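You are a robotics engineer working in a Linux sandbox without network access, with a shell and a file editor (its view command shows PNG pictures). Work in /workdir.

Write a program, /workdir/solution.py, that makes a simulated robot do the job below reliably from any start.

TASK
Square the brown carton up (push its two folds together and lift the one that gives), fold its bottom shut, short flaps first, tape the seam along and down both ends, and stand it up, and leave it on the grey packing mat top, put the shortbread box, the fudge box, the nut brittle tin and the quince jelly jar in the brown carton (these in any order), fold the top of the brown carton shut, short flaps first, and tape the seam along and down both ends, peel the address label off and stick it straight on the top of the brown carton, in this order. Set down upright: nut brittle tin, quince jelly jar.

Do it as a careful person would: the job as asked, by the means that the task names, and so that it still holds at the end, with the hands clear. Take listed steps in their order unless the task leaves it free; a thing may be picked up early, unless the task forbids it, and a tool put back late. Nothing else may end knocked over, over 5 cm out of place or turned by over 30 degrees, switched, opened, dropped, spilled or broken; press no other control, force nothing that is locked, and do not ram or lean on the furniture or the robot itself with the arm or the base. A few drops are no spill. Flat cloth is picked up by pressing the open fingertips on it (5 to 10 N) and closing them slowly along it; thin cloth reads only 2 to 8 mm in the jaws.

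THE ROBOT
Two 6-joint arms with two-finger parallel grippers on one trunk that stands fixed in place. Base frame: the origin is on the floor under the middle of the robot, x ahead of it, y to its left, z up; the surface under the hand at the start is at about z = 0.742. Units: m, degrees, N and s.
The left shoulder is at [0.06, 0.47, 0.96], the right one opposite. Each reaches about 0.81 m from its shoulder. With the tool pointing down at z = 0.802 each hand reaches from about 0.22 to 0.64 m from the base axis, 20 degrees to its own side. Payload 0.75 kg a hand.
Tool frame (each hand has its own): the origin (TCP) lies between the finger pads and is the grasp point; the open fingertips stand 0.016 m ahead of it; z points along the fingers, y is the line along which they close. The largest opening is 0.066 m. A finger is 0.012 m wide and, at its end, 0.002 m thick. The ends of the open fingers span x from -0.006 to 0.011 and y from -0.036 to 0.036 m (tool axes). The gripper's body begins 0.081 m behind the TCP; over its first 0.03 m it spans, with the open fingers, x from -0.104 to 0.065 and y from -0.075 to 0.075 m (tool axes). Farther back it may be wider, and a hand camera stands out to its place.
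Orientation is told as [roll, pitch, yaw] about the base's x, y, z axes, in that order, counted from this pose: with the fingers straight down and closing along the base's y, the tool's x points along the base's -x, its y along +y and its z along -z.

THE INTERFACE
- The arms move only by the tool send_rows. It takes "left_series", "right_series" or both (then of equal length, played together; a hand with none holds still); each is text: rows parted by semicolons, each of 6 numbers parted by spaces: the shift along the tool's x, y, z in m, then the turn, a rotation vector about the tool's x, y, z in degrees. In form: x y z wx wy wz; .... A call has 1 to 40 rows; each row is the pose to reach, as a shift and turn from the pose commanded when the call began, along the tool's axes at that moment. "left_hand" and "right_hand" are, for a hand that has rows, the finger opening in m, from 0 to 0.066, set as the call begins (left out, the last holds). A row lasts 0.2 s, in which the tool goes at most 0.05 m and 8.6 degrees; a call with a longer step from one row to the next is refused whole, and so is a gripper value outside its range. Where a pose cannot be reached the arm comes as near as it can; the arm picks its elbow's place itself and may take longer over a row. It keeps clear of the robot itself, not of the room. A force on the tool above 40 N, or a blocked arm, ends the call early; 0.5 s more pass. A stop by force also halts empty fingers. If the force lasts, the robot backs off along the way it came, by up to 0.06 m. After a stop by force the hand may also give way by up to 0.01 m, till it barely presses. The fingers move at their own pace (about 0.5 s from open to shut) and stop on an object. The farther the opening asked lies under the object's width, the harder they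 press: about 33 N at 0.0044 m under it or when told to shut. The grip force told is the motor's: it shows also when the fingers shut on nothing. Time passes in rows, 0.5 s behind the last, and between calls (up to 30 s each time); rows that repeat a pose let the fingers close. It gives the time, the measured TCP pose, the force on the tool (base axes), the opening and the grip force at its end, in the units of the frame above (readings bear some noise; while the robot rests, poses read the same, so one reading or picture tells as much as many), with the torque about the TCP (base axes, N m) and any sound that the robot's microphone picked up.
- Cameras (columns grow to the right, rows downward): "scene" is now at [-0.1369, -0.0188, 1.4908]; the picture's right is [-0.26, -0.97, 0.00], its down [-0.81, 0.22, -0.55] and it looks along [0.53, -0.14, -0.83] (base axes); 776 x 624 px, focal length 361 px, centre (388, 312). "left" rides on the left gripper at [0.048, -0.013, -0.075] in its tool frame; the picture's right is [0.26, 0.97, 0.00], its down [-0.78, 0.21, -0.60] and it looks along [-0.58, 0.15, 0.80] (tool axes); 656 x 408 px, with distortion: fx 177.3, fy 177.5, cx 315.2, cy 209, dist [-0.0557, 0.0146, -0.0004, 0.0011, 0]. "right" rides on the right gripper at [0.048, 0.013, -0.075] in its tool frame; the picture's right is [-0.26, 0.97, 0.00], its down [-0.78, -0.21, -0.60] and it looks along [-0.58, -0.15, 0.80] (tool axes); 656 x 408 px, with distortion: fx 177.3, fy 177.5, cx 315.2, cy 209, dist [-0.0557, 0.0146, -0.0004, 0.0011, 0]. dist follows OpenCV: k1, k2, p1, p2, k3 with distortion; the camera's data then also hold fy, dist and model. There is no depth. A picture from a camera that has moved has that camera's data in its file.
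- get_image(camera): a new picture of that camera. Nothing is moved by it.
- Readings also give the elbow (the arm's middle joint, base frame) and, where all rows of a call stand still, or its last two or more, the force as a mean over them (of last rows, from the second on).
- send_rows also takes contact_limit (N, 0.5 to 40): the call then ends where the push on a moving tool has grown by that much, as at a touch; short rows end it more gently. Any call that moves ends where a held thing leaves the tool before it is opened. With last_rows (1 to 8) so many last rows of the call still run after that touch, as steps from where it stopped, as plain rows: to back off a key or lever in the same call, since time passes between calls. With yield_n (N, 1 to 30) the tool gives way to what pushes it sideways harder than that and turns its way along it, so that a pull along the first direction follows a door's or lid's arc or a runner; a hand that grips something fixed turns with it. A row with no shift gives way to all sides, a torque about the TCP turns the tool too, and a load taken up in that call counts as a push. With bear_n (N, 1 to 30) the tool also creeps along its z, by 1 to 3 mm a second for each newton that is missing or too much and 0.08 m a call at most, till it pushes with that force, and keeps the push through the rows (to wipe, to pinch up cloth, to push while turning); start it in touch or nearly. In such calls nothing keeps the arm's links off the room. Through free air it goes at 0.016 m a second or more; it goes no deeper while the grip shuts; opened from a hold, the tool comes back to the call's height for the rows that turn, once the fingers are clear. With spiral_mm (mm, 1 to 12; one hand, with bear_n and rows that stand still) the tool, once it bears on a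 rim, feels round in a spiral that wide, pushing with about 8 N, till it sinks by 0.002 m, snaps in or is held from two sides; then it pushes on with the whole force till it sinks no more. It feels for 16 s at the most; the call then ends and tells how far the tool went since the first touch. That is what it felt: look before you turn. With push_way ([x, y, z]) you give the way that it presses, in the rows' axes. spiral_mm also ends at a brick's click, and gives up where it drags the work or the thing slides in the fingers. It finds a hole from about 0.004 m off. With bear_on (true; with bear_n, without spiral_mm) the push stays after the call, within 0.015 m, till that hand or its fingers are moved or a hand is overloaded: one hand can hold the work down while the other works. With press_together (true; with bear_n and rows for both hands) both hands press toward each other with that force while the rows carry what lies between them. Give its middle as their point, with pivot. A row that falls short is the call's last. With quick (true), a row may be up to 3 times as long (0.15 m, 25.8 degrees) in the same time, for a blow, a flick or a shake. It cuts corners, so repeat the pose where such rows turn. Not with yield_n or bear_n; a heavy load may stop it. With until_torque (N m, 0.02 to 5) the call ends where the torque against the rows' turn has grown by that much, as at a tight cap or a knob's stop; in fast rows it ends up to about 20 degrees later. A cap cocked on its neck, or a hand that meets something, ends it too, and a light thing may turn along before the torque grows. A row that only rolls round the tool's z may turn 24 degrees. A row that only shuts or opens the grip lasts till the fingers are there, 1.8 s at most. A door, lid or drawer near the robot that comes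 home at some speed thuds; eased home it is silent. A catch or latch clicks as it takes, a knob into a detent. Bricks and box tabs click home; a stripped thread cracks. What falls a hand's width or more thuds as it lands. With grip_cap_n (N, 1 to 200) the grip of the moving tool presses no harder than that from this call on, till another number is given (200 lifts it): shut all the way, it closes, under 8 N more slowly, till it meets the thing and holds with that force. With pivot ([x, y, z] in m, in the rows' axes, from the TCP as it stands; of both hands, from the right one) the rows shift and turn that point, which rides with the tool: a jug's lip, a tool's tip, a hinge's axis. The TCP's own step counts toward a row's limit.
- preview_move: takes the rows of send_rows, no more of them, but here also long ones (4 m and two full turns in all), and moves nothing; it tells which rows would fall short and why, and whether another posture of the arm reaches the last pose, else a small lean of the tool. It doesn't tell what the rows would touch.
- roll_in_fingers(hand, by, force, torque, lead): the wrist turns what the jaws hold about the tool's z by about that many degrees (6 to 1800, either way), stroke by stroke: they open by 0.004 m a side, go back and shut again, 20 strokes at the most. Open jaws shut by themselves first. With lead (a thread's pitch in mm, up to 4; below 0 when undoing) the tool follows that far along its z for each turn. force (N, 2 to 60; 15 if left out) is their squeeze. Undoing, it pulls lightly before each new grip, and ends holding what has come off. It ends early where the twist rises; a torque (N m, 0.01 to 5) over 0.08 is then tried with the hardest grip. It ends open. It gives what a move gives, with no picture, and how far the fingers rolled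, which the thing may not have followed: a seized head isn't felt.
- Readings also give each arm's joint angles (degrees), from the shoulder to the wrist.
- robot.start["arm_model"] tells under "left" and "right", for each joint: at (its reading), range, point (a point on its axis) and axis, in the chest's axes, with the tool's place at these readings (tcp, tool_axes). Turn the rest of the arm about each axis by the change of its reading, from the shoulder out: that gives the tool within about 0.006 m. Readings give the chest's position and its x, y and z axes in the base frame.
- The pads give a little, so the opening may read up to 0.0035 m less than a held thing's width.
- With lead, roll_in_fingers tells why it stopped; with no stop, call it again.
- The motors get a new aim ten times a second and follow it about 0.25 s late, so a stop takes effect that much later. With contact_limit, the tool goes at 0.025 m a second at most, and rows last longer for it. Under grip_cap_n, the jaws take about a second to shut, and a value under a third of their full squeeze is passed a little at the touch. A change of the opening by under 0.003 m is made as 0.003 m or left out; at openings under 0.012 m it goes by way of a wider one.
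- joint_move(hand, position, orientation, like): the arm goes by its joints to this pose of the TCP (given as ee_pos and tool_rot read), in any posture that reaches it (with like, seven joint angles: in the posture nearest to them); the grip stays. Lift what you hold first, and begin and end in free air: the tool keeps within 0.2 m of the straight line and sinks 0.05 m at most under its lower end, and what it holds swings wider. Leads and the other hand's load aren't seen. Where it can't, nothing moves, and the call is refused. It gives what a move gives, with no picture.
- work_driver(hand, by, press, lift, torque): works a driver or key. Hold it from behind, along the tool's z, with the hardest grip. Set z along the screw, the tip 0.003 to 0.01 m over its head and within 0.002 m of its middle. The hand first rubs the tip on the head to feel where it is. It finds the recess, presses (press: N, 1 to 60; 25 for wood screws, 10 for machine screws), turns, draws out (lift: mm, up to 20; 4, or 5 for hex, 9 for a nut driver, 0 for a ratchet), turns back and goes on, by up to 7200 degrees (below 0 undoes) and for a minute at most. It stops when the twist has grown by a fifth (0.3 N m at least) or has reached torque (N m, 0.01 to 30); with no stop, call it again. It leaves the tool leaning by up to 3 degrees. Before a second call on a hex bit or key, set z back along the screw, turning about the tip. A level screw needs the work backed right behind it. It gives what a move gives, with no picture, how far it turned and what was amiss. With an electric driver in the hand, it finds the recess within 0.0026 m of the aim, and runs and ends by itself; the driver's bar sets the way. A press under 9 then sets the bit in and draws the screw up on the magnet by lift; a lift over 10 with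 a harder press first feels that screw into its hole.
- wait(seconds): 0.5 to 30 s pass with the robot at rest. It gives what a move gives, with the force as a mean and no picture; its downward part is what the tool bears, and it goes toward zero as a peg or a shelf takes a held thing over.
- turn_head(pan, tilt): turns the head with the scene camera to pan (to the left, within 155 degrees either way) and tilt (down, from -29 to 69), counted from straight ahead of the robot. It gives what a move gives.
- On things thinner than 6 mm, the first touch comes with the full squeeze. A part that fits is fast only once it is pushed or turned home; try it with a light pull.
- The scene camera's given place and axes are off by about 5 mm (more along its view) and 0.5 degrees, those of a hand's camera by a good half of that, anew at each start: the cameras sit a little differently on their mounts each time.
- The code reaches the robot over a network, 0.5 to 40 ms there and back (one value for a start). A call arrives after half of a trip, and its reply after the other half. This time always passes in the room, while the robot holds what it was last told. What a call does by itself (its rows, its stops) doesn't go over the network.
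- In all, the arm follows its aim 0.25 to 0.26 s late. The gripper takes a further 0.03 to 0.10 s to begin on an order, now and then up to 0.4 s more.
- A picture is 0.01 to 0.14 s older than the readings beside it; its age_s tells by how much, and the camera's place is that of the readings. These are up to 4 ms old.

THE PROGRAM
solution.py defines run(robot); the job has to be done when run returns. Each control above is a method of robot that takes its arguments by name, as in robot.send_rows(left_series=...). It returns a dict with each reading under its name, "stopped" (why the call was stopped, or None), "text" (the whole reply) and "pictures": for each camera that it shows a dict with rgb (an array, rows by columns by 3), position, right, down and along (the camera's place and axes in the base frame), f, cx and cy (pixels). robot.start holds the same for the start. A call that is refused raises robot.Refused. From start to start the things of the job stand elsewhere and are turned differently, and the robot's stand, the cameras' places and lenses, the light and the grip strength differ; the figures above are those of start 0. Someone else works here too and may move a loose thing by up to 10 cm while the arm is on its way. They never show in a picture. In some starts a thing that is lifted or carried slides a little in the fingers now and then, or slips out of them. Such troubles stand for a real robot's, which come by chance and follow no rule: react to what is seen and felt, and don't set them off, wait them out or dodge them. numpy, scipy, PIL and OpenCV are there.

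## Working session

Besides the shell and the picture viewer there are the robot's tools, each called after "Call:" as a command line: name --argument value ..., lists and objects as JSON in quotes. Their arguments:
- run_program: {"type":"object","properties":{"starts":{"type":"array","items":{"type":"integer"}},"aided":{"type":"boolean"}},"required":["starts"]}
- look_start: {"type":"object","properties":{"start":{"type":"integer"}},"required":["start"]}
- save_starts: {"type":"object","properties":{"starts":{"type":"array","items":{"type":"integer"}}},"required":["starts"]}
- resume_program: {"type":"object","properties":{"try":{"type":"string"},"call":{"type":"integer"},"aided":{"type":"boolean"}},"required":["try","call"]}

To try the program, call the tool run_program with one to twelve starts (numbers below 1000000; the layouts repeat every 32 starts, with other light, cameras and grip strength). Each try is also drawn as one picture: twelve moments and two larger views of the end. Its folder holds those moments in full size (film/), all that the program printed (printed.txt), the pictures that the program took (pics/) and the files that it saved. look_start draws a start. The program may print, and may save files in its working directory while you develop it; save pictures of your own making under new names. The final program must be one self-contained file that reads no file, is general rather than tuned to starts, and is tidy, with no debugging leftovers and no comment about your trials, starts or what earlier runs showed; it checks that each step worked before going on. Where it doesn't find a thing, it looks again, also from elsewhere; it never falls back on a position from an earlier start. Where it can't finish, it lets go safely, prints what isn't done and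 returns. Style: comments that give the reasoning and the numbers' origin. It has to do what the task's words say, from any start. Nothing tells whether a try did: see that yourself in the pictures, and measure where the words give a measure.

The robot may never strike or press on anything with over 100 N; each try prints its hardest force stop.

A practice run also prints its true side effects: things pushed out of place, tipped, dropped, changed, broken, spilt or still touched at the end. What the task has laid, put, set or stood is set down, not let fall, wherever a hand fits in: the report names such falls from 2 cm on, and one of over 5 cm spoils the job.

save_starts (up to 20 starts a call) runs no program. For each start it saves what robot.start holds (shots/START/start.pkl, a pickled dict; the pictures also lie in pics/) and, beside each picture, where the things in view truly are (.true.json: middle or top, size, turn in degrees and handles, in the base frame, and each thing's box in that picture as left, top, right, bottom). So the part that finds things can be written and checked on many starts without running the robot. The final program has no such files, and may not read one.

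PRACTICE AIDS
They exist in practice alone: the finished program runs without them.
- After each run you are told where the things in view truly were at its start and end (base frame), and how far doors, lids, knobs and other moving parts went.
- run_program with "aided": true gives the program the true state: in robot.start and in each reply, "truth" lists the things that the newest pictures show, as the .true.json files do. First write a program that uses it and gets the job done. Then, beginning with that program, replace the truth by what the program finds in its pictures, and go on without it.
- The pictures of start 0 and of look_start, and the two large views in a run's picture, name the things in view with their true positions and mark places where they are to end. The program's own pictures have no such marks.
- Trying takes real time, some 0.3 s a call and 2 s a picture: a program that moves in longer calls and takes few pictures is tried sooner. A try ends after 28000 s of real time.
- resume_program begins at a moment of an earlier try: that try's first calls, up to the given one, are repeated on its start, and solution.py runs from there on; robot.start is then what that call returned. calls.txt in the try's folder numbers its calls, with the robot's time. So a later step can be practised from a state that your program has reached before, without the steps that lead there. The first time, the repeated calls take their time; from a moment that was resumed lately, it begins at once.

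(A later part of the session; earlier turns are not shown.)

Call:
run_program --starts '[0,1,10,14,24,29,8,23,5,18]' --aided true

```text
start 0: the program ran to its end; ended at 825 s after 565 calls; force stops 0; side effects: none; picture: runs/077_start0/film.png
truly, at the start (base frame, m): grey packing mat top top [0.41, -0.16, 0.741], turned -90.0 degrees; shortbread box middle [0.318, 0.209, 0.76], turned 125.0 degrees; brown carton inside top [0.365, -0.085, 0.82], turned -90.0 degrees; fudge box middle [0.305, 0.105, 0.758], turned 4.0 degrees; nut brittle tin middle [0.406, 0.071, 0.772], turned 165.0 degrees; quince jelly jar middle [0.45, 0.231, 0.769], turned -153.0 degrees; address label middle [0.53, 0.15, 0.815], turned -90.0 degrees; brown carton left bottom flap middle [0.325, -0.05, 0.75], turned to 0.0 degrees (shut 90.0, open 0.0); brown carton front bottom flap middle [0.321, -0.085, 0.743], turned to 0.0 degrees (shut 90.0, open 0.0); brown carton left wall middle [0.41, -0.05, 0.75], turned to 2.0 degrees (shut 90.0, open 0.0); brown carton back bottom flap middle [0.321, -0.235, 0.752], turned to 0.0 degrees (shut 90.0, open 0.0); brown carton back wall middle [0.41, -0.235, 0.752], turned to 178.0 degrees (shut 90.0, open 0.0); brown carton left top flap middle [0.495, -0.05, 0.75], turned to 0.0 degrees (shut 90.0, open 0.0); brown carton front top flap middle [0.499, -0.085, 0.743], turned to 0.0 degrees (shut 90.0, open 0.0); brown carton back top flap middle [0.499, -0.235, 0.752], turned to 0.0 degrees (shut 90.0, open 0.0); label feeder middle [0.556, 0.15, 0.777], turned -90.0 degrees
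truly, at the end (base frame, m): brown carton middle [0.381, -0.321, 0.794], turned 165.0 degrees; grey packing mat top top [0.41, -0.16, 0.741], turned -90.0 degrees; shortbread box middle [0.336, -0.228, 0.769], turned 75.0 degrees; brown carton inside top [0.4, -0.246, 0.749], turned 165.0 degrees; fudge box middle [0.458, -0.263, 0.767], turned -106.0 degrees; nut brittle tin middle [0.393, -0.271, 0.776], turned 45.0 degrees; quince jelly jar middle [0.268, -0.005, 0.77], turned 172.0 degrees; address label middle [0.53, 0.151, 0.815], turned -90.0 degrees; brown carton front top flap middle [0.373, -0.35, 0.868], turned to -52.5 degrees (shut 90.0, open 0.0); brown carton right top flap middle [0.261, -0.21, 0.863], turned to -55.0 degrees (shut 90.0, open 0.0); red tape gun middle [0.442, -0.469, 0.769], turned 20.0 degrees; brown carton right wall middle [0.291, -0.217, 0.794], turned to 89.1 degrees (shut 90.0, open 0.0); brown carton left top flap middle [0.539, -0.282, 0.861], turned to -57.7 degrees (shut 90.0, open 0.0); brown carton front bottom flap middle [0.39, -0.284, 0.743], turned to 90.4 degrees (shut 90.0, open 0.0); yellow dot key middle [0.271, -0.755, 0.749], turned 0.0 degrees; blue dot key middle [0.33, -0.755, 0.749], turned 0.0 degrees
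truly, parts that move: brown carton left bottom flap turns from 90 (shut) to 0 (open) degrees: 0 at the start, -1.5 to 172 on the way, 90.2 at the end; brown carton front bottom flap turns from 90 (shut) to 0 (open) degrees: 0 at the start, -9.2 to 90.8 on the way, 90.4 at the end; brown carton left wall turns from 90 (shut) to 0 (open) degrees: 2 at the start, 2 to 135 on the way, 89.1 at the end; brown carton back bottom flap turns from 90 (shut) to 0 (open) degrees: 0 at the start, -11.5 to 91.6 on the way, 90.4 at the end; brown carton back wall turns from 90 (shut) to 0 (open) degrees: 178 at the start, 45 to 178 on the way, 90.9 at the end; brown carton left top flap turns from 90 (shut) to 0 (open) degrees: 0 at the start, -107.8 to 0.5 on the way, -57.7 at the end; brown carton front top flap turns from 90 (shut) to 0 (open) degrees: 0 at the start, -98.4 to 2.4 on the way, -52.5 at the end; brown carton back top flap turns from 90 (shut) to 0 (open) degrees: 0 at the start, -106.8 to 2.6 on the way, -57.3 at the end
Could not square the carton up: the right hand has no way to lift the fold.
Could not pack the goods: the quince jelly jar is not to be seen.
Could not pack the goods: the quince jelly jar is not to be seen.
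Could not pack the goods: the quince jelly jar is not to be seen.

start 1: the program ran to its end; ended at 1188 s after 783 calls; force stops 0; side effects: parcel label is still touched; picture: runs/077_start1/film.png
truly, at the start (base frame, m): grey packing mat top top [0.51, -0.21, 0.741], turned -90.0 degrees; shortbread box middle [0.509, 0.157, 0.76], turned -5.0 degrees; brown carton inside top [0.471, -0.161, 0.82], turned -96.0 degrees; fudge box middle [0.42, 0.076, 0.758], turned -5.0 degrees; nut brittle tin middle [0.52, 0.049, 0.771], turned -85.0 degrees; quince jelly jar middle [0.325, -0.032, 0.769], turned 73.0 degrees; address label middle [0.64, 0.149, 0.815], turned -93.0 degrees; brown carton back wall middle [0.5, -0.315, 0.752], turned to 178.0 degrees (shut 90.0, open 0.0); brown carton back bottom flap middle [0.411, -0.306, 0.752], turned to 0.0 degrees (shut 90.0, open 0.0); brown carton back top flap middle [0.588, -0.324, 0.752], turned to 0.0 degrees (shut 90.0, open 0.0); brown carton front bottom flap middle [0.427, -0.157, 0.743], turned to 0.0 degrees (shut 90.0, open 0.0); brown carton left wall middle [0.518, -0.131, 0.75], turned to 2.0 degrees (shut 90.0, open 0.0); brown carton left bottom flap middle [0.434, -0.122, 0.75], turned to 0.0 degrees (shut 90.0, open 0.0); brown carton left top flap middle [0.603, -0.14, 0.75], turned to 0.0 degrees (shut 90.0, open 0.0); red tape gun middle [0.567, -0.555, 0.769], turned 15.0 degrees
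truly, at the end (base frame, m): brown carton middle [0.482, -0.199, 0.794], turned 157.0 degrees; grey packing mat top top [0.51, -0.21, 0.741], turned -90.0 degrees; address label middle [0.282, 0.408, 1.014], turned 165.0 degrees; red tape gun middle [0.518, -0.553, 0.769], turned 16.0 degrees; yellow dot key middle [0.371, -0.805, 0.749], turned 0.0 degrees; brown carton front top flap middle [0.496, -0.164, 0.844], turned to 90.2 degrees (shut 90.0, open 0.0)
truly, parts that move: brown carton back wall turns from 90 (shut) to 0 (open) degrees: 178 at the start, 45.1 to 178 on the way, 90.7 at the end; brown carton back bottom flap turns from 90 (shut) to 0 (open) degrees: 0 at the start, -11.9 to 91.2 on the way, 90.1 at the end; brown carton back top flap turns from 90 (shut) to 0 (open) degrees: 0 at the start, -108.5 to 90.3 on the way, 90.3 at the end; brown carton front bottom flap turns from 90 (shut) to 0 (open) degrees: 0 at the start, -2.2 to 91.2 on the way, 90 at the end; brown carton left wall turns from 90 (shut) to 0 (open) degrees: 2 at the start, 2 to 134.9 on the way, 89.3 at the end; brown carton left bottom flap turns from 90 (shut) to 0 (open) degrees: 0 at the start, 0 to 172 on the way, 89.9 at the end; brown carton left top flap turns from 90 (shut) to 0 (open) degrees: 0 at the start, -106.2 to 131.4 on the way, 89.9 at the end; brown carton right bottom flap turns from 90 (shut) to 0 (open) degrees: -0 at the start, -0 to 171.7 on the way, 89.9 at the end
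Could not pack the goods: the left hand missed the fudge box.
Could not stick the label on: the carton is not where it was.
Could not stick the label on: the label feeder is not to be seen.
Could not stick the label on: the label feeder is not to be seen.

start 10: the program ran to its end; ended at 1174 s after 770 calls; force stops 0; side effects: none; picture: runs/077_start10/film.png
truly, at the start (base frame, m): grey packing mat top top [0.41, -0.26, 0.741], turned -90.0 degrees; shortbread box middle [0.312, 0.126, 0.76], turned 4.0 degrees; brown carton inside top [0.399, -0.2, 0.82], turned -122.0 degrees; fudge box middle [0.33, 0.014, 0.758], turned -28.0 degrees; nut brittle tin middle [0.428, 0.003, 0.771], turned 180.0 degrees; quince jelly jar middle [0.428, 0.105, 0.769], turned -176.0 degrees; address label middle [0.551, 0.042, 0.815], turned -95.0 degrees; brown carton left wall middle [0.455, -0.194, 0.75], turned to 2.0 degrees (shut 90.0, open 0.0); brown carton back wall middle [0.356, -0.351, 0.752], turned to 178.0 degrees (shut 90.0, open 0.0); brown carton front bottom flap middle [0.361, -0.177, 0.743], turned to 0.0 degrees (shut 90.0, open 0.0); brown carton left bottom flap middle [0.383, -0.149, 0.75], turned to 0.0 degrees (shut 90.0, open 0.0); brown carton front top flap middle [0.511, -0.272, 0.743], turned to 0.0 degrees (shut 90.0, open 0.0); brown carton left top flap middle [0.527, -0.24, 0.75], turned to 0.0 degrees (shut 90.0, open 0.0); brown carton back bottom flap middle [0.281, -0.303, 0.752], turned to 0.0 degrees (shut 90.0, open 0.0); brown carton back top flap middle [0.431, -0.398, 0.752], turned to 0.0 degrees (shut 90.0, open 0.0); label feeder middle [0.577, 0.04, 0.777], turned -95.0 degrees
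truly, at the end (base frame, m): brown carton middle [0.4, -0.238, 0.794], turned 166.0 degrees; grey packing mat top top [0.41, -0.26, 0.741], turned -90.0 degrees; address label middle [0.421, -0.131, 0.846], turned -104.0 degrees; brown carton front top flap middle [0.409, -0.201, 0.844], turned to 90.1 degrees (shut 90.0, open 0.0); red tape gun middle [0.468, -0.597, 0.769], turned 2.0 degrees; brown carton right top flap middle [0.343, -0.144, 0.841], turned to 90.0 degrees (shut 90.0, open 0.0); brown carton right wall middle [0.306, -0.137, 0.794], turned to 87.4 degrees (shut 90.0, open 0.0); brown carton back top flap middle [0.42, -0.125, 0.844], turned to 90.3 degrees (shut 90.0, open 0.0)
truly, parts that move: brown carton left wall turns from 90 (shut) to 0 (open) degrees: 2 at the start, 2 to 135 on the way, 87.4 at the end; brown carton back wall turns from 90 (shut) to 0 (open) degrees: 178 at the start, 45 to 178 on the way, 92.6 at the end; brown carton front bottom flap turns from 90 (shut) to 0 (open) degrees: 0 at the start, -9.9 to 90.6 on the way, 90 at the end; brown carton left bottom flap turns from 90 (shut) to 0 (open) degrees: 0 at the start, -0.7 to 172 on the way, 89.7 at the end; brown carton front top flap turns from 90 (shut) to 0 (open) degrees: 0 at the start, -95.1 to 90.3 on the way, 90.1 at the end; brown carton left top flap turns from 90 (shut) to 0 (open) degrees: 0 at the start, -106.1 to 131.4 on the way, 90 at the end; brown carton back bottom flap turns from 90 (shut) to 0 (open) degrees: 0 at the start, -10.3 to 90.6 on the way, 90 at the end; brown carton back top flap turns from 90 (shut) to 0 (open) degrees: 0 at the start, -109.1 to 90.3 on the way, 90.3 at the end

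start 14: the program ran to its end; ended at 508 s after 321 calls; force stops 0; side effects: parcel back bottom is still touched; parcel front bottom is still touched; picture: runs/077_start14/film.png
truly, at the start (base frame, m): brown carton middle [0.41, 0.015, 0.743], turned -90.0 degrees; grey packing mat top top [0.41, -0.06, 0.741], turned -90.0 degrees; shortbread box middle [0.325, 0.3, 0.76], turned -2.0 degrees; brown carton inside top [0.365, 0.015, 0.82], turned -90.0 degrees; fudge box middle [0.285, 0.201, 0.758], turned 89.0 degrees; nut brittle tin middle [0.405, 0.205, 0.771], turned -90.0 degrees; quince jelly jar middle [0.435, 0.3, 0.769], turned -90.0 degrees; address label middle [0.53, 0.25, 0.815], turned -90.0 degrees; brown carton front bottom flap middle [0.321, 0.015, 0.743], turned to 0.0 degrees (shut 90.0, open 0.0); brown carton back bottom flap middle [0.321, -0.135, 0.752], turned to 0.0 degrees (shut 90.0, open 0.0); brown carton left bottom flap middle [0.325, 0.05, 0.75], turned to 0.0 degrees (shut 90.0, open 0.0); brown carton back wall middle [0.41, -0.135, 0.752], turned to 178.0 degrees (shut 90.0, open 0.0); brown carton left wall middle [0.41, 0.05, 0.75], turned to 2.0 degrees (shut 90.0, open 0.0); brown carton front top flap middle [0.499, 0.015, 0.743], turned to 0.0 degrees (shut 90.0, open 0.0); brown carton left top flap middle [0.495, 0.05, 0.75], turned to 0.0 degrees (shut 90.0, open 0.0); brown carton back top flap middle [0.499, -0.135, 0.752], turned to 0.0 degrees (shut 90.0, open 0.0)
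truly, at the end (base frame, m): brown carton middle [0.406, -0.168, 0.868], turned -30.0 degrees; grey packing mat top top [0.41, -0.06, 0.741], turned -90.0 degrees; shortbread box middle [0.325, 0.3, 0.76], turned -2.0 degrees; brown carton inside top [0.445, -0.102, 0.913], turned -30.0 degrees; fudge box middle [0.285, 0.201, 0.758], turned 89.0 degrees; nut brittle tin middle [0.406, 0.214, 0.771], turned -88.0 degrees; quince jelly jar middle [0.435, 0.3, 0.769], turned -90.0 degrees; address label middle [0.53, 0.25, 0.815], turned -90.0 degrees; brown carton left bottom flap middle [0.382, -0.067, 0.909], turned to 99.0 degrees (shut 90.0, open 0.0); brown carton back bottom flap middle [0.468, -0.071, 0.918], turned to 90.6 degrees (shut 90.0, open 0.0); brown carton front bottom flap middle [0.426, -0.135, 0.918], turned to 90.6 degrees (shut 90.0, open 0.0); brown carton left wall middle [0.35, -0.047, 0.868], turned to 88.3 degrees (shut 90.0, open 0.0); brown carton back wall middle [0.487, -0.038, 0.868], turned to 91.7 degrees (shut 90.0, open 0.0); brown carton left top flap middle [0.35, -0.047, 0.783], turned to 0.0 degrees (shut 90.0, open 0.0); brown carton back top flap middle [0.487, -0.039, 0.779], turned to 1.8 degrees (shut 90.0, open 0.0); brown carton front top flap middle [0.406, -0.169, 0.779], turned to -0.6 degrees (shut 90.0, open 0.0)
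truly, parts that move: brown carton front bottom flap turns from 90 (shut) to 0 (open) degrees: 0 at the start, -4.9 to 90.7 on the way, 90.6 at the end; brown carton back bottom flap turns from 90 (shut) to 0 (open) degrees: 0 at the start, -11.8 to 90.8 on the way, 90.6 at the end; brown carton left bottom flap turns from 90 (shut) to 0 (open) degrees: 0 at the start, 0 to 172 on the way, 99 at the end; brown carton back wall turns from 90 (shut) to 0 (open) degrees: 178 at the start, 45.4 to 178 on the way, 91.7 at the end; brown carton left wall turns from 90 (shut) to 0 (open) degrees: 2 at the start, 2 to 134.6 on the way, 88.3 at the end; brown carton front top flap turns from 90 (shut) to 0 (open) degrees: 0 at the start, -0.8 to 2.1 on the way, -0.6 at the end; brown carton left top flap turns from 90 (shut) to 0 (open) degrees: 0 at the start, 0 to 0 on the way, 0 at the end; brown carton back top flap turns from 90 (shut) to 0 (open) degrees: 0 at the start, -0.5 to 2.9 on the way, 1.8 at the end
Could not shut and tape the bottom: the tape gun is not in the hand as it should be.
Could not shut and tape the bottom: the tape gun is not in the hand as it should be.
Could not shut and tape the bottom: the tape gun is not in the hand as it should be.

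start 24: the program ran to its end; ended at 1401 s after 961 calls; force stops 1, the hardest at 46 N; side effects: none; picture: runs/077_start24/film.png
truly, at the start (base frame, m): brown carton middle [0.442, -0.282, 0.743], turned -111.0 degrees; grey packing mat top top [0.46, -0.26, 0.741], turned -90.0 degrees; shortbread box middle [0.314, 0.116, 0.76], turned -103.0 degrees; brown carton inside top [0.401, -0.266, 0.82], turned -111.0 degrees; fudge box middle [0.34, -0.027, 0.759], turned -153.0 degrees; nut brittle tin middle [0.476, 0.032, 0.771], turned -5.0 degrees; quince jelly jar middle [0.395, 0.095, 0.769], turned -101.0 degrees; address label middle [0.591, 0.042, 0.815], turned -116.0 degrees; brown carton left wall middle [0.455, -0.249, 0.75], turned to 2.0 degrees (shut 90.0, open 0.0); brown carton back wall middle [0.389, -0.422, 0.752], turned to 178.0 degrees (shut 90.0, open 0.0); brown carton front top flap middle [0.525, -0.313, 0.743], turned to 0.0 degrees (shut 90.0, open 0.0); brown carton left top flap middle [0.534, -0.279, 0.75], turned to 0.0 degrees (shut 90.0, open 0.0); brown carton front bottom flap middle [0.359, -0.25, 0.743], turned to 0.0 degrees (shut 90.0, open 0.0); brown carton left bottom flap middle [0.375, -0.219, 0.75], turned to 0.0 degrees (shut 90.0, open 0.0); brown carton back top flap middle [0.472, -0.453, 0.752], turned to 0.0 degrees (shut 90.0, open 0.0); brown carton back bottom flap middle [0.306, -0.391, 0.752], turned to 0.0 degrees (shut 90.0, open 0.0)
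truly, at the end (base frame, m): brown carton middle [0.421, -0.256, 0.794], turned 147.0 degrees; grey packing mat top top [0.46, -0.26, 0.741], turned -90.0 degrees; shortbread box middle [0.407, -0.154, 0.769], turned -123.0 degrees; nut brittle tin middle [0.45, -0.208, 0.776], turned -135.0 degrees; quince jelly jar middle [0.487, -0.151, 0.774], turned -115.0 degrees; address label middle [0.592, 0.043, 0.815], turned -116.0 degrees; brown carton front top flap middle [0.441, -0.224, 0.844], turned to 90.2 degrees (shut 90.0, open 0.0); brown carton right top flap middle [0.4, -0.15, 0.841], turned to 90.0 degrees (shut 90.0, open 0.0); red tape gun middle [0.525, -0.615, 0.769], turned 6.0 degrees; brown carton back top flap middle [0.481, -0.157, 0.844], turned to 90.3 degrees (shut 90.0, open 0.0)
truly, parts that move: brown carton left wall turns from 90 (shut) to 0 (open) degrees: 2 at the start, 2 to 135 on the way, 88.8 at the end; brown carton back wall turns from 90 (shut) to 0 (open) degrees: 178 at the start, 45 to 178 on the way, 91.2 at the end; brown carton front top flap turns from 90 (shut) to 0 (open) degrees: 0 at the start, -98.1 to 90.3 on the way, 90.2 at the end; brown carton left top flap turns from 90 (shut) to 0 (open) degrees: 0 at the start, -99.3 to 131.4 on the way, 90 at the end; brown carton front bottom flap turns from 90 (shut) to 0 (open) degrees: 0 at the start, -2.7 to 90.9 on the way, 90 at the end; brown carton left bottom flap turns from 90 (shut) to 0 (open) degrees: 0 at the start, 0 to 172 on the way, 89.7 at the end; brown carton back top flap turns from 90 (shut) to 0 (open) degrees: 0 at the start, -107.9 to 90.3 on the way, 90.3 at the end; brown carton back bottom flap turns from 90 (shut) to 0 (open) degrees: 0 at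 the start, -11.4 to 91.7 on the way, 90 at the end
Could not square the carton up: stopped in row 9 (right hand): the force on the tool passed its limit at 46 N (the readings are from after the stop); the commanded pose is now the measured one.
Could not shut and tape the bottom: a long flap is not held down.
Could not shut and tape the top: the tape does not hold the flaps.
Could not shut and tape the top: the tape does not hold the flaps.
Could not stick the label on: the left hand has no way to lay the label.
Could not stick the label on: the left hand has no way to lay the label.
Could not stick the label on: the left hand has no way to lay the label.

start 29: the program ran to its end; ended at 1250 s after 842 calls; force stops 1, the hardest at 40 N; side effects: none; picture: runs/077_start29/film.png
truly, at the start (base frame, m): brown carton middle [0.438, -0.217, 0.743], turned -91.0 degrees; grey packing mat top top [0.46, -0.26, 0.741], turned -90.0 degrees; shortbread box middle [0.311, 0.101, 0.76], turned 103.0 degrees; brown carton inside top [0.393, -0.215, 0.82], turned -91.0 degrees; fudge box middle [0.361, -0.019, 0.759], turned -86.0 degrees; nut brittle tin middle [0.644, -0.067, 0.771], turned 95.0 degrees; quince jelly jar middle [0.404, 0.073, 0.769], turned 9.0 degrees; address label middle [0.565, 0.091, 0.815], turned -123.0 degrees; label feeder middle [0.586, 0.076, 0.777], turned -123.0 degrees; brown carton front bottom flap middle [0.349, -0.214, 0.743], turned to 0.0 degrees (shut 90.0, open 0.0); brown carton left bottom flap middle [0.354, -0.179, 0.75], turned to 0.0 degrees (shut 90.0, open 0.0); brown carton back bottom flap middle [0.345, -0.364, 0.752], turned to 0.0 degrees (shut 90.0, open 0.0); brown carton left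 wall middle [0.439, -0.182, 0.75], turned to 2.0 degrees (shut 90.0, open 0.0); brown carton back wall middle [0.434, -0.366, 0.752], turned to 178.0 degrees (shut 90.0, open 0.0); brown carton left top flap middle [0.524, -0.184, 0.75], turned to 0.0 degrees (shut 90.0, open 0.0); brown carton front top flap middle [0.527, -0.219, 0.743], turned to 0.0 degrees (shut 90.0, open 0.0)
truly, at the end (base frame, m): brown carton middle [0.447, -0.235, 0.794], turned 167.0 degrees; grey packing mat top top [0.46, -0.26, 0.741], turned -90.0 degrees; address label middle [0.465, -0.131, 0.847], turned -104.0 degrees; red tape gun middle [0.49, -0.579, 0.769], turned 6.0 degrees; brown carton front top flap middle [0.456, -0.198, 0.845], turned to 90.0 degrees (shut 90.0, open 0.0); brown carton right top flap middle [0.39, -0.141, 0.841], turned to 90.0 degrees (shut 90.0, open 0.0)
truly, parts that move: brown carton front bottom flap turns from 90 (shut) to 0 (open) degrees: 0 at the start, -6.8 to 90.7 on the way, 90 at the end; brown carton left bottom flap turns from 90 (shut) to 0 (open) degrees: 0 at the start, 0 to 172 on the way, 89.7 at the end; brown carton back bottom flap turns from 90 (shut) to 0 (open) degrees: 0 at the start, -1.8 to 90.6 on the way, 90 at the end; brown carton left wall turns from 90 (shut) to 0 (open) degrees: 2 at the start, 2 to 135 on the way, 87.4 at the end; brown carton back wall turns from 90 (shut) to 0 (open) degrees: 178 at the start, 45 to 178 on the way, 92.6 at the end; brown carton left top flap turns from 90 (shut) to 0 (open) degrees: 0 at the start, -105.2 to 131.2 on the way, 90 at the end; brown carton front top flap turns from 90 (shut) to 0 (open) degrees: 0 at the start, -107.6 to 90.3 on the way, 90 at the end; brown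 carton back top flap turns from 90 (shut) to 0 (open) degrees: 0 at the start, -99.7 to 90.3 on the way, 90.3 at the end
Could not pack the goods: the left hand missed the fudge box.
Could not stick the label on: stopped (left hand): the force on the tool passed its limit at 40 N (the readings are from after the stop); the commanded pose is now the measured one.
Could not stick the label on: the label feeder is not to be seen.
Could not stick the label on: the label feeder is not to be seen.

start 8: the program ran to its end; ended at 446 s after 308 calls; force stops 1, the hardest at 40 N; side effects: none; picture: runs/077_start8/film.png
truly, at the start (base frame, m): grey packing mat top top [0.46, -0.21, 0.741], turned -90.0 degrees; shortbread box middle [0.349, 0.14, 0.76], turned -36.0 degrees; brown carton inside top [0.387, -0.183, 0.82], turned -79.0 degrees; fudge box middle [0.334, 0.03, 0.759], turned 79.0 degrees; nut brittle tin middle [0.65, -0.124, 0.771], turned 168.0 degrees; quince jelly jar middle [0.476, 0.143, 0.769], turned -102.0 degrees; address label middle [0.581, 0.102, 0.815], turned -115.0 degrees; brown carton left bottom flap middle [0.341, -0.156, 0.75], turned to 0.0 degrees (shut 90.0, open 0.0); brown carton front bottom flap middle [0.344, -0.191, 0.743], turned to 0.0 degrees (shut 90.0, open 0.0); brown carton left wall middle [0.425, -0.14, 0.75], turned to 2.0 degrees (shut 90.0, open 0.0); brown carton back bottom flap middle [0.373, -0.338, 0.752], turned to 0.0 degrees (shut 90.0, open 0.0); brown carton back wall middle [0.46, -0.321, 0.752], turned to 178.0 degrees (shut 90.0, open 0.0); brown carton left top flap middle [0.508, -0.123, 0.75], turned to 0.0 degrees (shut 90.0, open 0.0); brown carton front top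 flap middle [0.518, -0.157, 0.743], turned to 0.0 degrees (shut 90.0, open 0.0); brown carton back top flap middle [0.547, -0.304, 0.752], turned to 0.0 degrees (shut 90.0, open 0.0); label feeder middle [0.605, 0.091, 0.777], turned -115.0 degrees
truly, at the end (base frame, m): brown carton middle [0.34, -0.143, 0.868], turned -36.0 degrees; grey packing mat top top [0.46, -0.21, 0.741], turned -90.0 degrees; shortbread box middle [0.349, 0.14, 0.76], turned -36.0 degrees; brown carton inside top [0.385, -0.081, 0.913], turned -36.0 degrees; fudge box middle [0.309, 0.039, 0.759], turned 52.0 degrees; nut brittle tin middle [0.438, 0.093, 0.771], turned -157.0 degrees; quince jelly jar middle [0.476, 0.143, 0.769], turned -102.0 degrees; address label middle [0.583, 0.103, 0.815], turned -113.0 degrees; brown carton front bottom flap middle [0.358, -0.118, 0.941], turned to 53.5 degrees (shut 90.0, open 0.0); brown carton right bottom flap middle [0.448, -0.125, 0.908], turned to 99.4 degrees (shut 90.0, open 0.0); brown carton right wall middle [0.478, -0.148, 0.868], turned to 87.4 degrees (shut 90.0, open 0.0); yellow dot key middle [0.321, -0.805, 0.749], turned 0.0 degrees; blue dot key middle [0.38, -0.805, 0.749], turned 0.0 degrees; brown carton front top flap middle [0.34, -0.143, 0.779], turned to 0.1 degrees (shut 90.0, open 0.0)
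truly, parts that move: brown carton left bottom flap turns from 90 (shut) to 0 (open) degrees: 0 at the start, 0 to 172 on the way, 100.3 at the end; brown carton front bottom flap turns from 90 (shut) to 0 (open) degrees: 0 at the start, -3.4 to 91 on the way, 53.5 at the end; brown carton left wall turns from 90 (shut) to 0 (open) degrees: 2 at the start, 2 to 135 on the way, 87.4 at the end; brown carton back bottom flap turns from 90 (shut) to 0 (open) degrees: 0 at the start, -11.7 to 91 on the way, 53.4 at the end; brown carton back wall turns from 90 (shut) to 0 (open) degrees: 178 at the start, 45 to 178 on the way, 92.6 at the end; brown carton left top flap turns from 90 (shut) to 0 (open) degrees: 0 at the start, 0 to 1.5 on the way, 1.5 at the end; brown carton front top flap turns from 90 (shut) to 0 (open) degrees: 0 at the start, -1.1 to 2 on the way, 0.1 at the end; brown carton back top flap turns from 90 (shut) to 0 (open) degrees: 0 at the start, -1.3 to 3.3 on the way, 1.1 at the end
Could not square the carton up: stopped in row 9 (right hand): the force on the tool passed its limit at 40 N (the readings are from after the stop); the commanded pose is now the measured one.
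Could not shut and tape the bottom: stopped in row 4 (right hand): the arm was blocked; the commanded pose is now the measured one.
Could not shut and tape the bottom: the tape gun is not to be seen.
Could not shut and tape the bottom: the tape gun is not to be seen.

start 23: the program ran to its end; ended at 450 s after 292 calls; force stops 2, the hardest at 40 N; side effects: none; picture: runs/077_start23/film.png
truly, at the start (base frame, m): grey packing mat top top [0.51, -0.06, 0.741], turned -90.0 degrees; shortbread box middle [0.437, 0.335, 0.76], turned 176.0 degrees; brown carton inside top [0.457, -0.053, 0.82], turned -97.0 degrees; fudge box middle [0.385, 0.235, 0.758], turned 139.0 degrees; nut brittle tin middle [0.523, 0.219, 0.771], turned 6.0 degrees; quince jelly jar middle [0.558, 0.329, 0.769], turned -101.0 degrees; address label middle [0.655, 0.234, 0.815], turned -77.0 degrees; brown carton front bottom flap middle [0.413, -0.048, 0.743], turned to 0.0 degrees (shut 90.0, open 0.0); brown carton left bottom flap middle [0.421, -0.013, 0.75], turned to 0.0 degrees (shut 90.0, open 0.0); brown carton back bottom flap middle [0.394, -0.196, 0.752], turned to 0.0 degrees (shut 90.0, open 0.0); brown carton left wall middle [0.505, -0.024, 0.75], turned to 2.0 degrees (shut 90.0, open 0.0); brown carton back wall middle [0.482, -0.207, 0.752], turned to 178.0 degrees (shut 90.0, open 0.0); brown carton left top flap middle [0.59, -0.034, 0.75], turned to 0.0 degrees (shut 90.0, open 0.0); brown carton front top flap middle [0.589, -0.07, 0.743], turned to 0.0 degrees (shut 90.0, open 0.0); brown carton back top flap middle [0.571, -0.218, 0.752], turned to 0.0 degrees (shut 90.0, open 0.0); label feeder middle [0.68, 0.24, 0.777], turned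 -77.0 degrees
truly, at the end (base frame, m): brown carton middle [0.42, -0.178, 0.868], turned -19.0 degrees; grey packing mat top top [0.51, -0.06, 0.741], turned -90.0 degrees; shortbread box middle [0.437, 0.335, 0.76], turned 176.0 degrees; brown carton inside top [0.446, -0.105, 0.913], turned -19.0 degrees; fudge box middle [0.385, 0.235, 0.758], turned 139.0 degrees; nut brittle tin middle [0.523, 0.219, 0.771], turned 6.0 degrees; quince jelly jar middle [0.558, 0.329, 0.769], turned -101.0 degrees; address label middle [0.655, 0.234, 0.815], turned -77.0 degrees; yellow dot key middle [0.372, -0.655, 0.749], turned 0.0 degrees; brown carton front bottom flap middle [0.43, -0.149, 0.941], turned to 53.5 degrees (shut 90.0, open 0.0); blue dot key middle [0.43, -0.655, 0.749], turned 0.0 degrees; pink dot key middle [0.475, -0.655, 0.749], turned 0.0 degrees; red dot key middle [0.537, -0.655, 0.749], turned 0.0 degrees; brown carton left bottom flap middle [0.376, -0.082, 0.905], turned to 104.1 degrees (shut 90.0, open 0.0); brown carton front top flap middle [0.421, -0.177, 0.779], turned to 1.5 degrees (shut 90.0, open 0.0)
truly, parts that move: brown carton front bottom flap turns from 90 (shut) to 0 (open) degrees: 0 at the start, -2.3 to 91.2 on the way, 53.5 at the end; brown carton left bottom flap turns from 90 (shut) to 0 (open) degrees: 0 at the start, -0.1 to 172 on the way, 104.1 at the end; brown carton back bottom flap turns from 90 (shut) to 0 (open) degrees: 0 at the start, -10.7 to 91.2 on the way, 53.6 at the end; brown carton left wall turns from 90 (shut) to 0 (open) degrees: 2 at the start, 2 to 135 on the way, 88.8 at the end; brown carton back wall turns from 90 (shut) to 0 (open) degrees: 178 at the start, 45 to 178 on the way, 91.2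 at the end; brown carton left top flap turns from 90 (shut) to 0 (open) degrees: 0 at the start, 0 to 0 on the way, 0 at the end; brown carton front top flap turns from 90 (shut) to 0 (open) degrees: 0 at the start, 0 to 1.9 on the way, 1.5 at the end; brown carton back top flap turns from 90 (shut) to 0 (open) degrees: 0 at the start, 0 to 1.8 on the way, 0.6 at the end
Could not shut and tape the bottom: stopped in row 5 (right hand): the force on the tool passed its limit at 40 N (the readings are from after the stop); the commanded pose is now the measured one.
Could not shut and tape the bottom: the tape gun is not to be seen.
Could not shut and tape the bottom: the tape gun is not to be seen.

start 5: the program ran to its end; ended at 1470 s after 1020 calls; force stops 0; side effects: none; picture: runs/077_start5/film.png
truly, at the start (base frame, m): brown carton middle [0.388, -0.182, 0.743], turned -89.0 degrees; grey packing mat top top [0.41, -0.21, 0.741], turned -90.0 degrees; shortbread box middle [0.321, 0.166, 0.76], turned -1.0 degrees; brown carton inside top [0.344, -0.182, 0.82], turned -89.0 degrees; fudge box middle [0.301, 0.055, 0.758], turned 0.0 degrees; nut brittle tin middle [0.448, 0.05, 0.771], turned -94.0 degrees; quince jelly jar middle [0.452, 0.125, 0.769], turned 65.0 degrees; address label middle [0.625, 0.087, 0.815], turned -88.0 degrees; brown carton back wall middle [0.391, -0.331, 0.752], turned to 178.0 degrees (shut 90.0, open 0.0); brown carton back bottom flap middle [0.302, -0.333, 0.752], turned to 0.0 degrees (shut 90.0, open 0.0); brown carton back top flap middle [0.48, -0.33, 0.752], turned to 0.0 degrees (shut 90.0, open 0.0); brown carton left wall middle [0.387, -0.146, 0.75], turned to 2.0 degrees (shut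 90.0, open 0.0); brown carton front bottom flap middle [0.299, -0.183, 0.743], turned to 0.0 degrees (shut 90.0, open 0.0); brown carton front top flap middle [0.477, -0.18, 0.743], turned to 0.0 degrees (shut 90.0, open 0.0); brown carton left bottom flap middle [0.303, -0.148, 0.75], turned to 0.0 degrees (shut 90.0, open 0.0); brown carton left top flap middle [0.472, -0.145, 0.75], turned to 0.0 degrees (shut 90.0, open 0.0)
truly, at the end (base frame, m): brown carton middle [0.382, -0.198, 0.794], turned 156.0 degrees; grey packing mat top top [0.41, -0.21, 0.741], turned -90.0 degrees; address label middle [0.423, -0.099, 0.846], turned -114.0 degrees; red tape gun middle [0.453, -0.514, 0.769], turned 7.0 degrees; brown carton front top flap middle [0.398, -0.163, 0.844], turned to 90.2 degrees (shut 90.0, open 0.0); yellow dot key middle [0.271, -0.805, 0.749], turned 0.0 degrees; blue dot key middle [0.33, -0.805, 0.749], turned 0.0 degrees; pink dot key middle [0.375, -0.805, 0.749], turned 0.0 degrees
truly, parts that move: brown carton back wall turns from 90 (shut) to 0 (open) degrees: 178 at the start, 45 to 178 on the way, 92.6 at the end; brown carton back bottom flap turns from 90 (shut) to 0 (open) degrees: 0 at the start, -12 to 91.2 on the way, 84.9 at the end; brown carton back top flap turns from 90 (shut) to 0 (open) degrees: 0 at the start, -103 to 90.3 on the way, 90.2 at the end; brown carton left wall turns from 90 (shut) to 0 (open) degrees: 2 at the start, 2 to 135 on the way, 87.4 at the end; brown carton front bottom flap turns from 90 (shut) to 0 (open) degrees: 0 at the start, -2.3 to 91.2 on the way, 90 at the end; brown carton front top flap turns from 90 (shut) to 0 (open) degrees: 0 at the start, -95.6 to 90.3 on the way, 90.2 at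 the end; brown carton left bottom flap turns from 90 (shut) to 0 (open) degrees: 0 at the start, 0 to 172 on the way, 89.7 at the end; brown carton left top flap turns from 90 (shut) to 0 (open) degrees: 0 at the start, -99.1 to 132.1 on the way, 89.9 at the end
Could not shut and tape the bottom: the tape does not hold the flaps.
Could not shut and tape the bottom: the tape does not hold the flaps.
Could not pack the goods: the left hand missed the shortbread box.

start 18: the program ran to its end; ended at 422 s after 285 calls; force stops 1, the hardest at 40 N; side effects: none; picture: runs/077_start18/film.png
truly, at the start (base frame, m): grey packing mat top top [0.51, -0.21, 0.741], turned -90.0 degrees; shortbread box middle [0.41, 0.175, 0.76], turned 162.0 degrees; brown carton inside top [0.492, -0.185, 0.82], turned -96.0 degrees; fudge box middle [0.386, 0.062, 0.758], turned 44.0 degrees; nut brittle tin middle [0.485, 0.064, 0.771], turned -71.0 degrees; quince jelly jar middle [0.532, 0.142, 0.769], turned -74.0 degrees; address label middle [0.661, 0.126, 0.815], turned -91.0 degrees; brown carton back bottom flap middle [0.433, -0.33, 0.752], turned to 0.0 degrees (shut 90.0, open 0.0); brown carton back wall middle [0.522, -0.338, 0.752], turned to 178.0 degrees (shut 90.0, open 0.0); brown carton back top flap middle [0.61, -0.347, 0.752], turned to 0.0 degrees (shut 90.0, open 0.0); brown carton front bottom flap middle [0.448, -0.181, 0.743], turned to 0.0 degrees (shut 90.0, open 0.0); brown carton left bottom flap middle [0.455, -0.146, 0.75], turned to 0.0 degrees (shut 90.0, open 0.0); brown carton left wall middle [0.54, -0.154, 0.75], turned to 2.0 degrees (shut 90.0, open 0.0); red tape gun middle [0.509, -0.539, 0.769], turned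 11.0 degrees; brown carton front top flap middle [0.625, -0.198, 0.743], turned to 0.0 degrees (shut 90.0, open 0.0); brown carton left top flap middle [0.624, -0.162, 0.75], turned to 0.0 degrees (shut 90.0, open 0.0)
truly, at the end (base frame, m): brown carton middle [0.342, -0.183, 0.868], turned -17.0 degrees; grey packing mat top top [0.51, -0.21, 0.741], turned -90.0 degrees; shortbread box middle [0.41, 0.175, 0.76], turned 162.0 degrees; brown carton inside top [0.365, -0.109, 0.913], turned -17.0 degrees; fudge box middle [0.386, 0.062, 0.758], turned 44.0 degrees; nut brittle tin middle [0.489, 0.079, 0.771], turned -72.0 degrees; quince jelly jar middle [0.532, 0.142, 0.769], turned -74.0 degrees; address label middle [0.661, 0.126, 0.815], turned -91.0 degrees; brown carton front bottom flap middle [0.351, -0.153, 0.941], turned to 53.3 degrees (shut 90.0, open 0.0); brown carton right bottom flap middle [0.439, -0.131, 0.909], turned to 99.2 degrees (shut 90.0, open 0.0); brown carton front top flap middle [0.342, -0.182, 0.779], turned to 0.9 degrees (shut 90.0, open 0.0); brown carton left bottom flap middle [0.297, -0.09, 0.909], turned to 99.2 degrees (shut 90.0, open 0.0); yellow dot key middle [0.371, -0.805, 0.749], turned 0.0 degrees; brown carton back bottom flap middle [0.385, -0.067, 0.941], turned to 53.3 degrees (shut 90.0, open 0.0)
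truly, parts that move: brown carton back bottom flap turns from 90 (shut) to 0 (open) degrees: 0 at the start, -11 to 90.6 on the way, 53.3 at the end; brown carton back wall turns from 90 (shut) to 0 (open) degrees: 178 at the start, 45 to 178 on the way, 92.6 at the end; brown carton back top flap turns from 90 (shut) to 0 (open) degrees: 0 at the start, -0.3 to 1.6 on the way, 0.7 at the end; brown carton front bottom flap turns from 90 (shut) to 0 (open) degrees: 0 at the start, -2.1 to 90.6 on the way, 53.3 at the end; brown carton left bottom flap turns from 90 (shut) to 0 (open) degrees: 0 at the start, 0 to 172 on the way, 99.2 at the end; brown carton left wall turns from 90 (shut) to 0 (open) degrees: 2 at the start, 2 to 135 on the way, 87.4 at the end; brown carton front top flap turns from 90 (shut) to 0 (open) degrees: 0 at the start, 0 to 1.9 on the way, 0.9 at the end; brown carton left top flap turns from 90 (shut) to 0 (open) degrees: 0 at the start, 0 to 0 on the way, 0 at the end
Could not shut and tape the bottom: stopped in row 7 (right hand): the arm was blocked; the commanded pose is now the measured one.
Could not shut and tape the bottom: the tape gun is not to be seen.
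Could not shut and tape the bottom: the tape gun is not to be seen.
```

```bash
cd /workdir; ls runs | tail -15; wc -l dev/*.py; cat lg; cat mk
```

```text
074_start5
075_start0
075_start12
075_start7
076_start0
077_start0
077_start1
077_start10
077_start14
077_start18
077_start23
077_start24
077_start29
077_start5
077_start8
   559 dev/base.py
   112 dev/carton.py
   150 dev/dbg.py
    49 dev/dbgrun.py
    41 dev/fake.py
   123 dev/find.py
   210 dev/main.py
   231 dev/pack.py
   286 dev/see.py
   845 dev/steps.py
   210 dev/thing.py
    13 dev/x1.py
    23 dev/x2.py
  2852 total
#!/bin/bash
# ./lg start [from-pattern] [lines] [cols]: the newest run's log of a start
cd /workdir; r=$(ls -d runs/*_start$1 | tail -1); echo "== $r"; sed -n "/${2:-.}/,\$p" $r/log.txt | head -${3:-60} | sed -E 's/([^0-9])0\./\1./g; s/\[ +/[/g; s/ +\]/]/g; s/ +/ /g' | cut -c1-${4:-190}
#!/bin/bash
# ./mk [last stage] [extra dev files]: dev build
cd /workdir/dev; u=${1:-99}; shift; (cat base.py carton.py see.py find.py thing.py dbg.py steps.py pack.py main.py; echo "UNTIL = $u"; cat dbgrun.py; for x in "$@"; do cat $x.py; done) > ../solution.py; python3 -m py_compile ../solution.py
```

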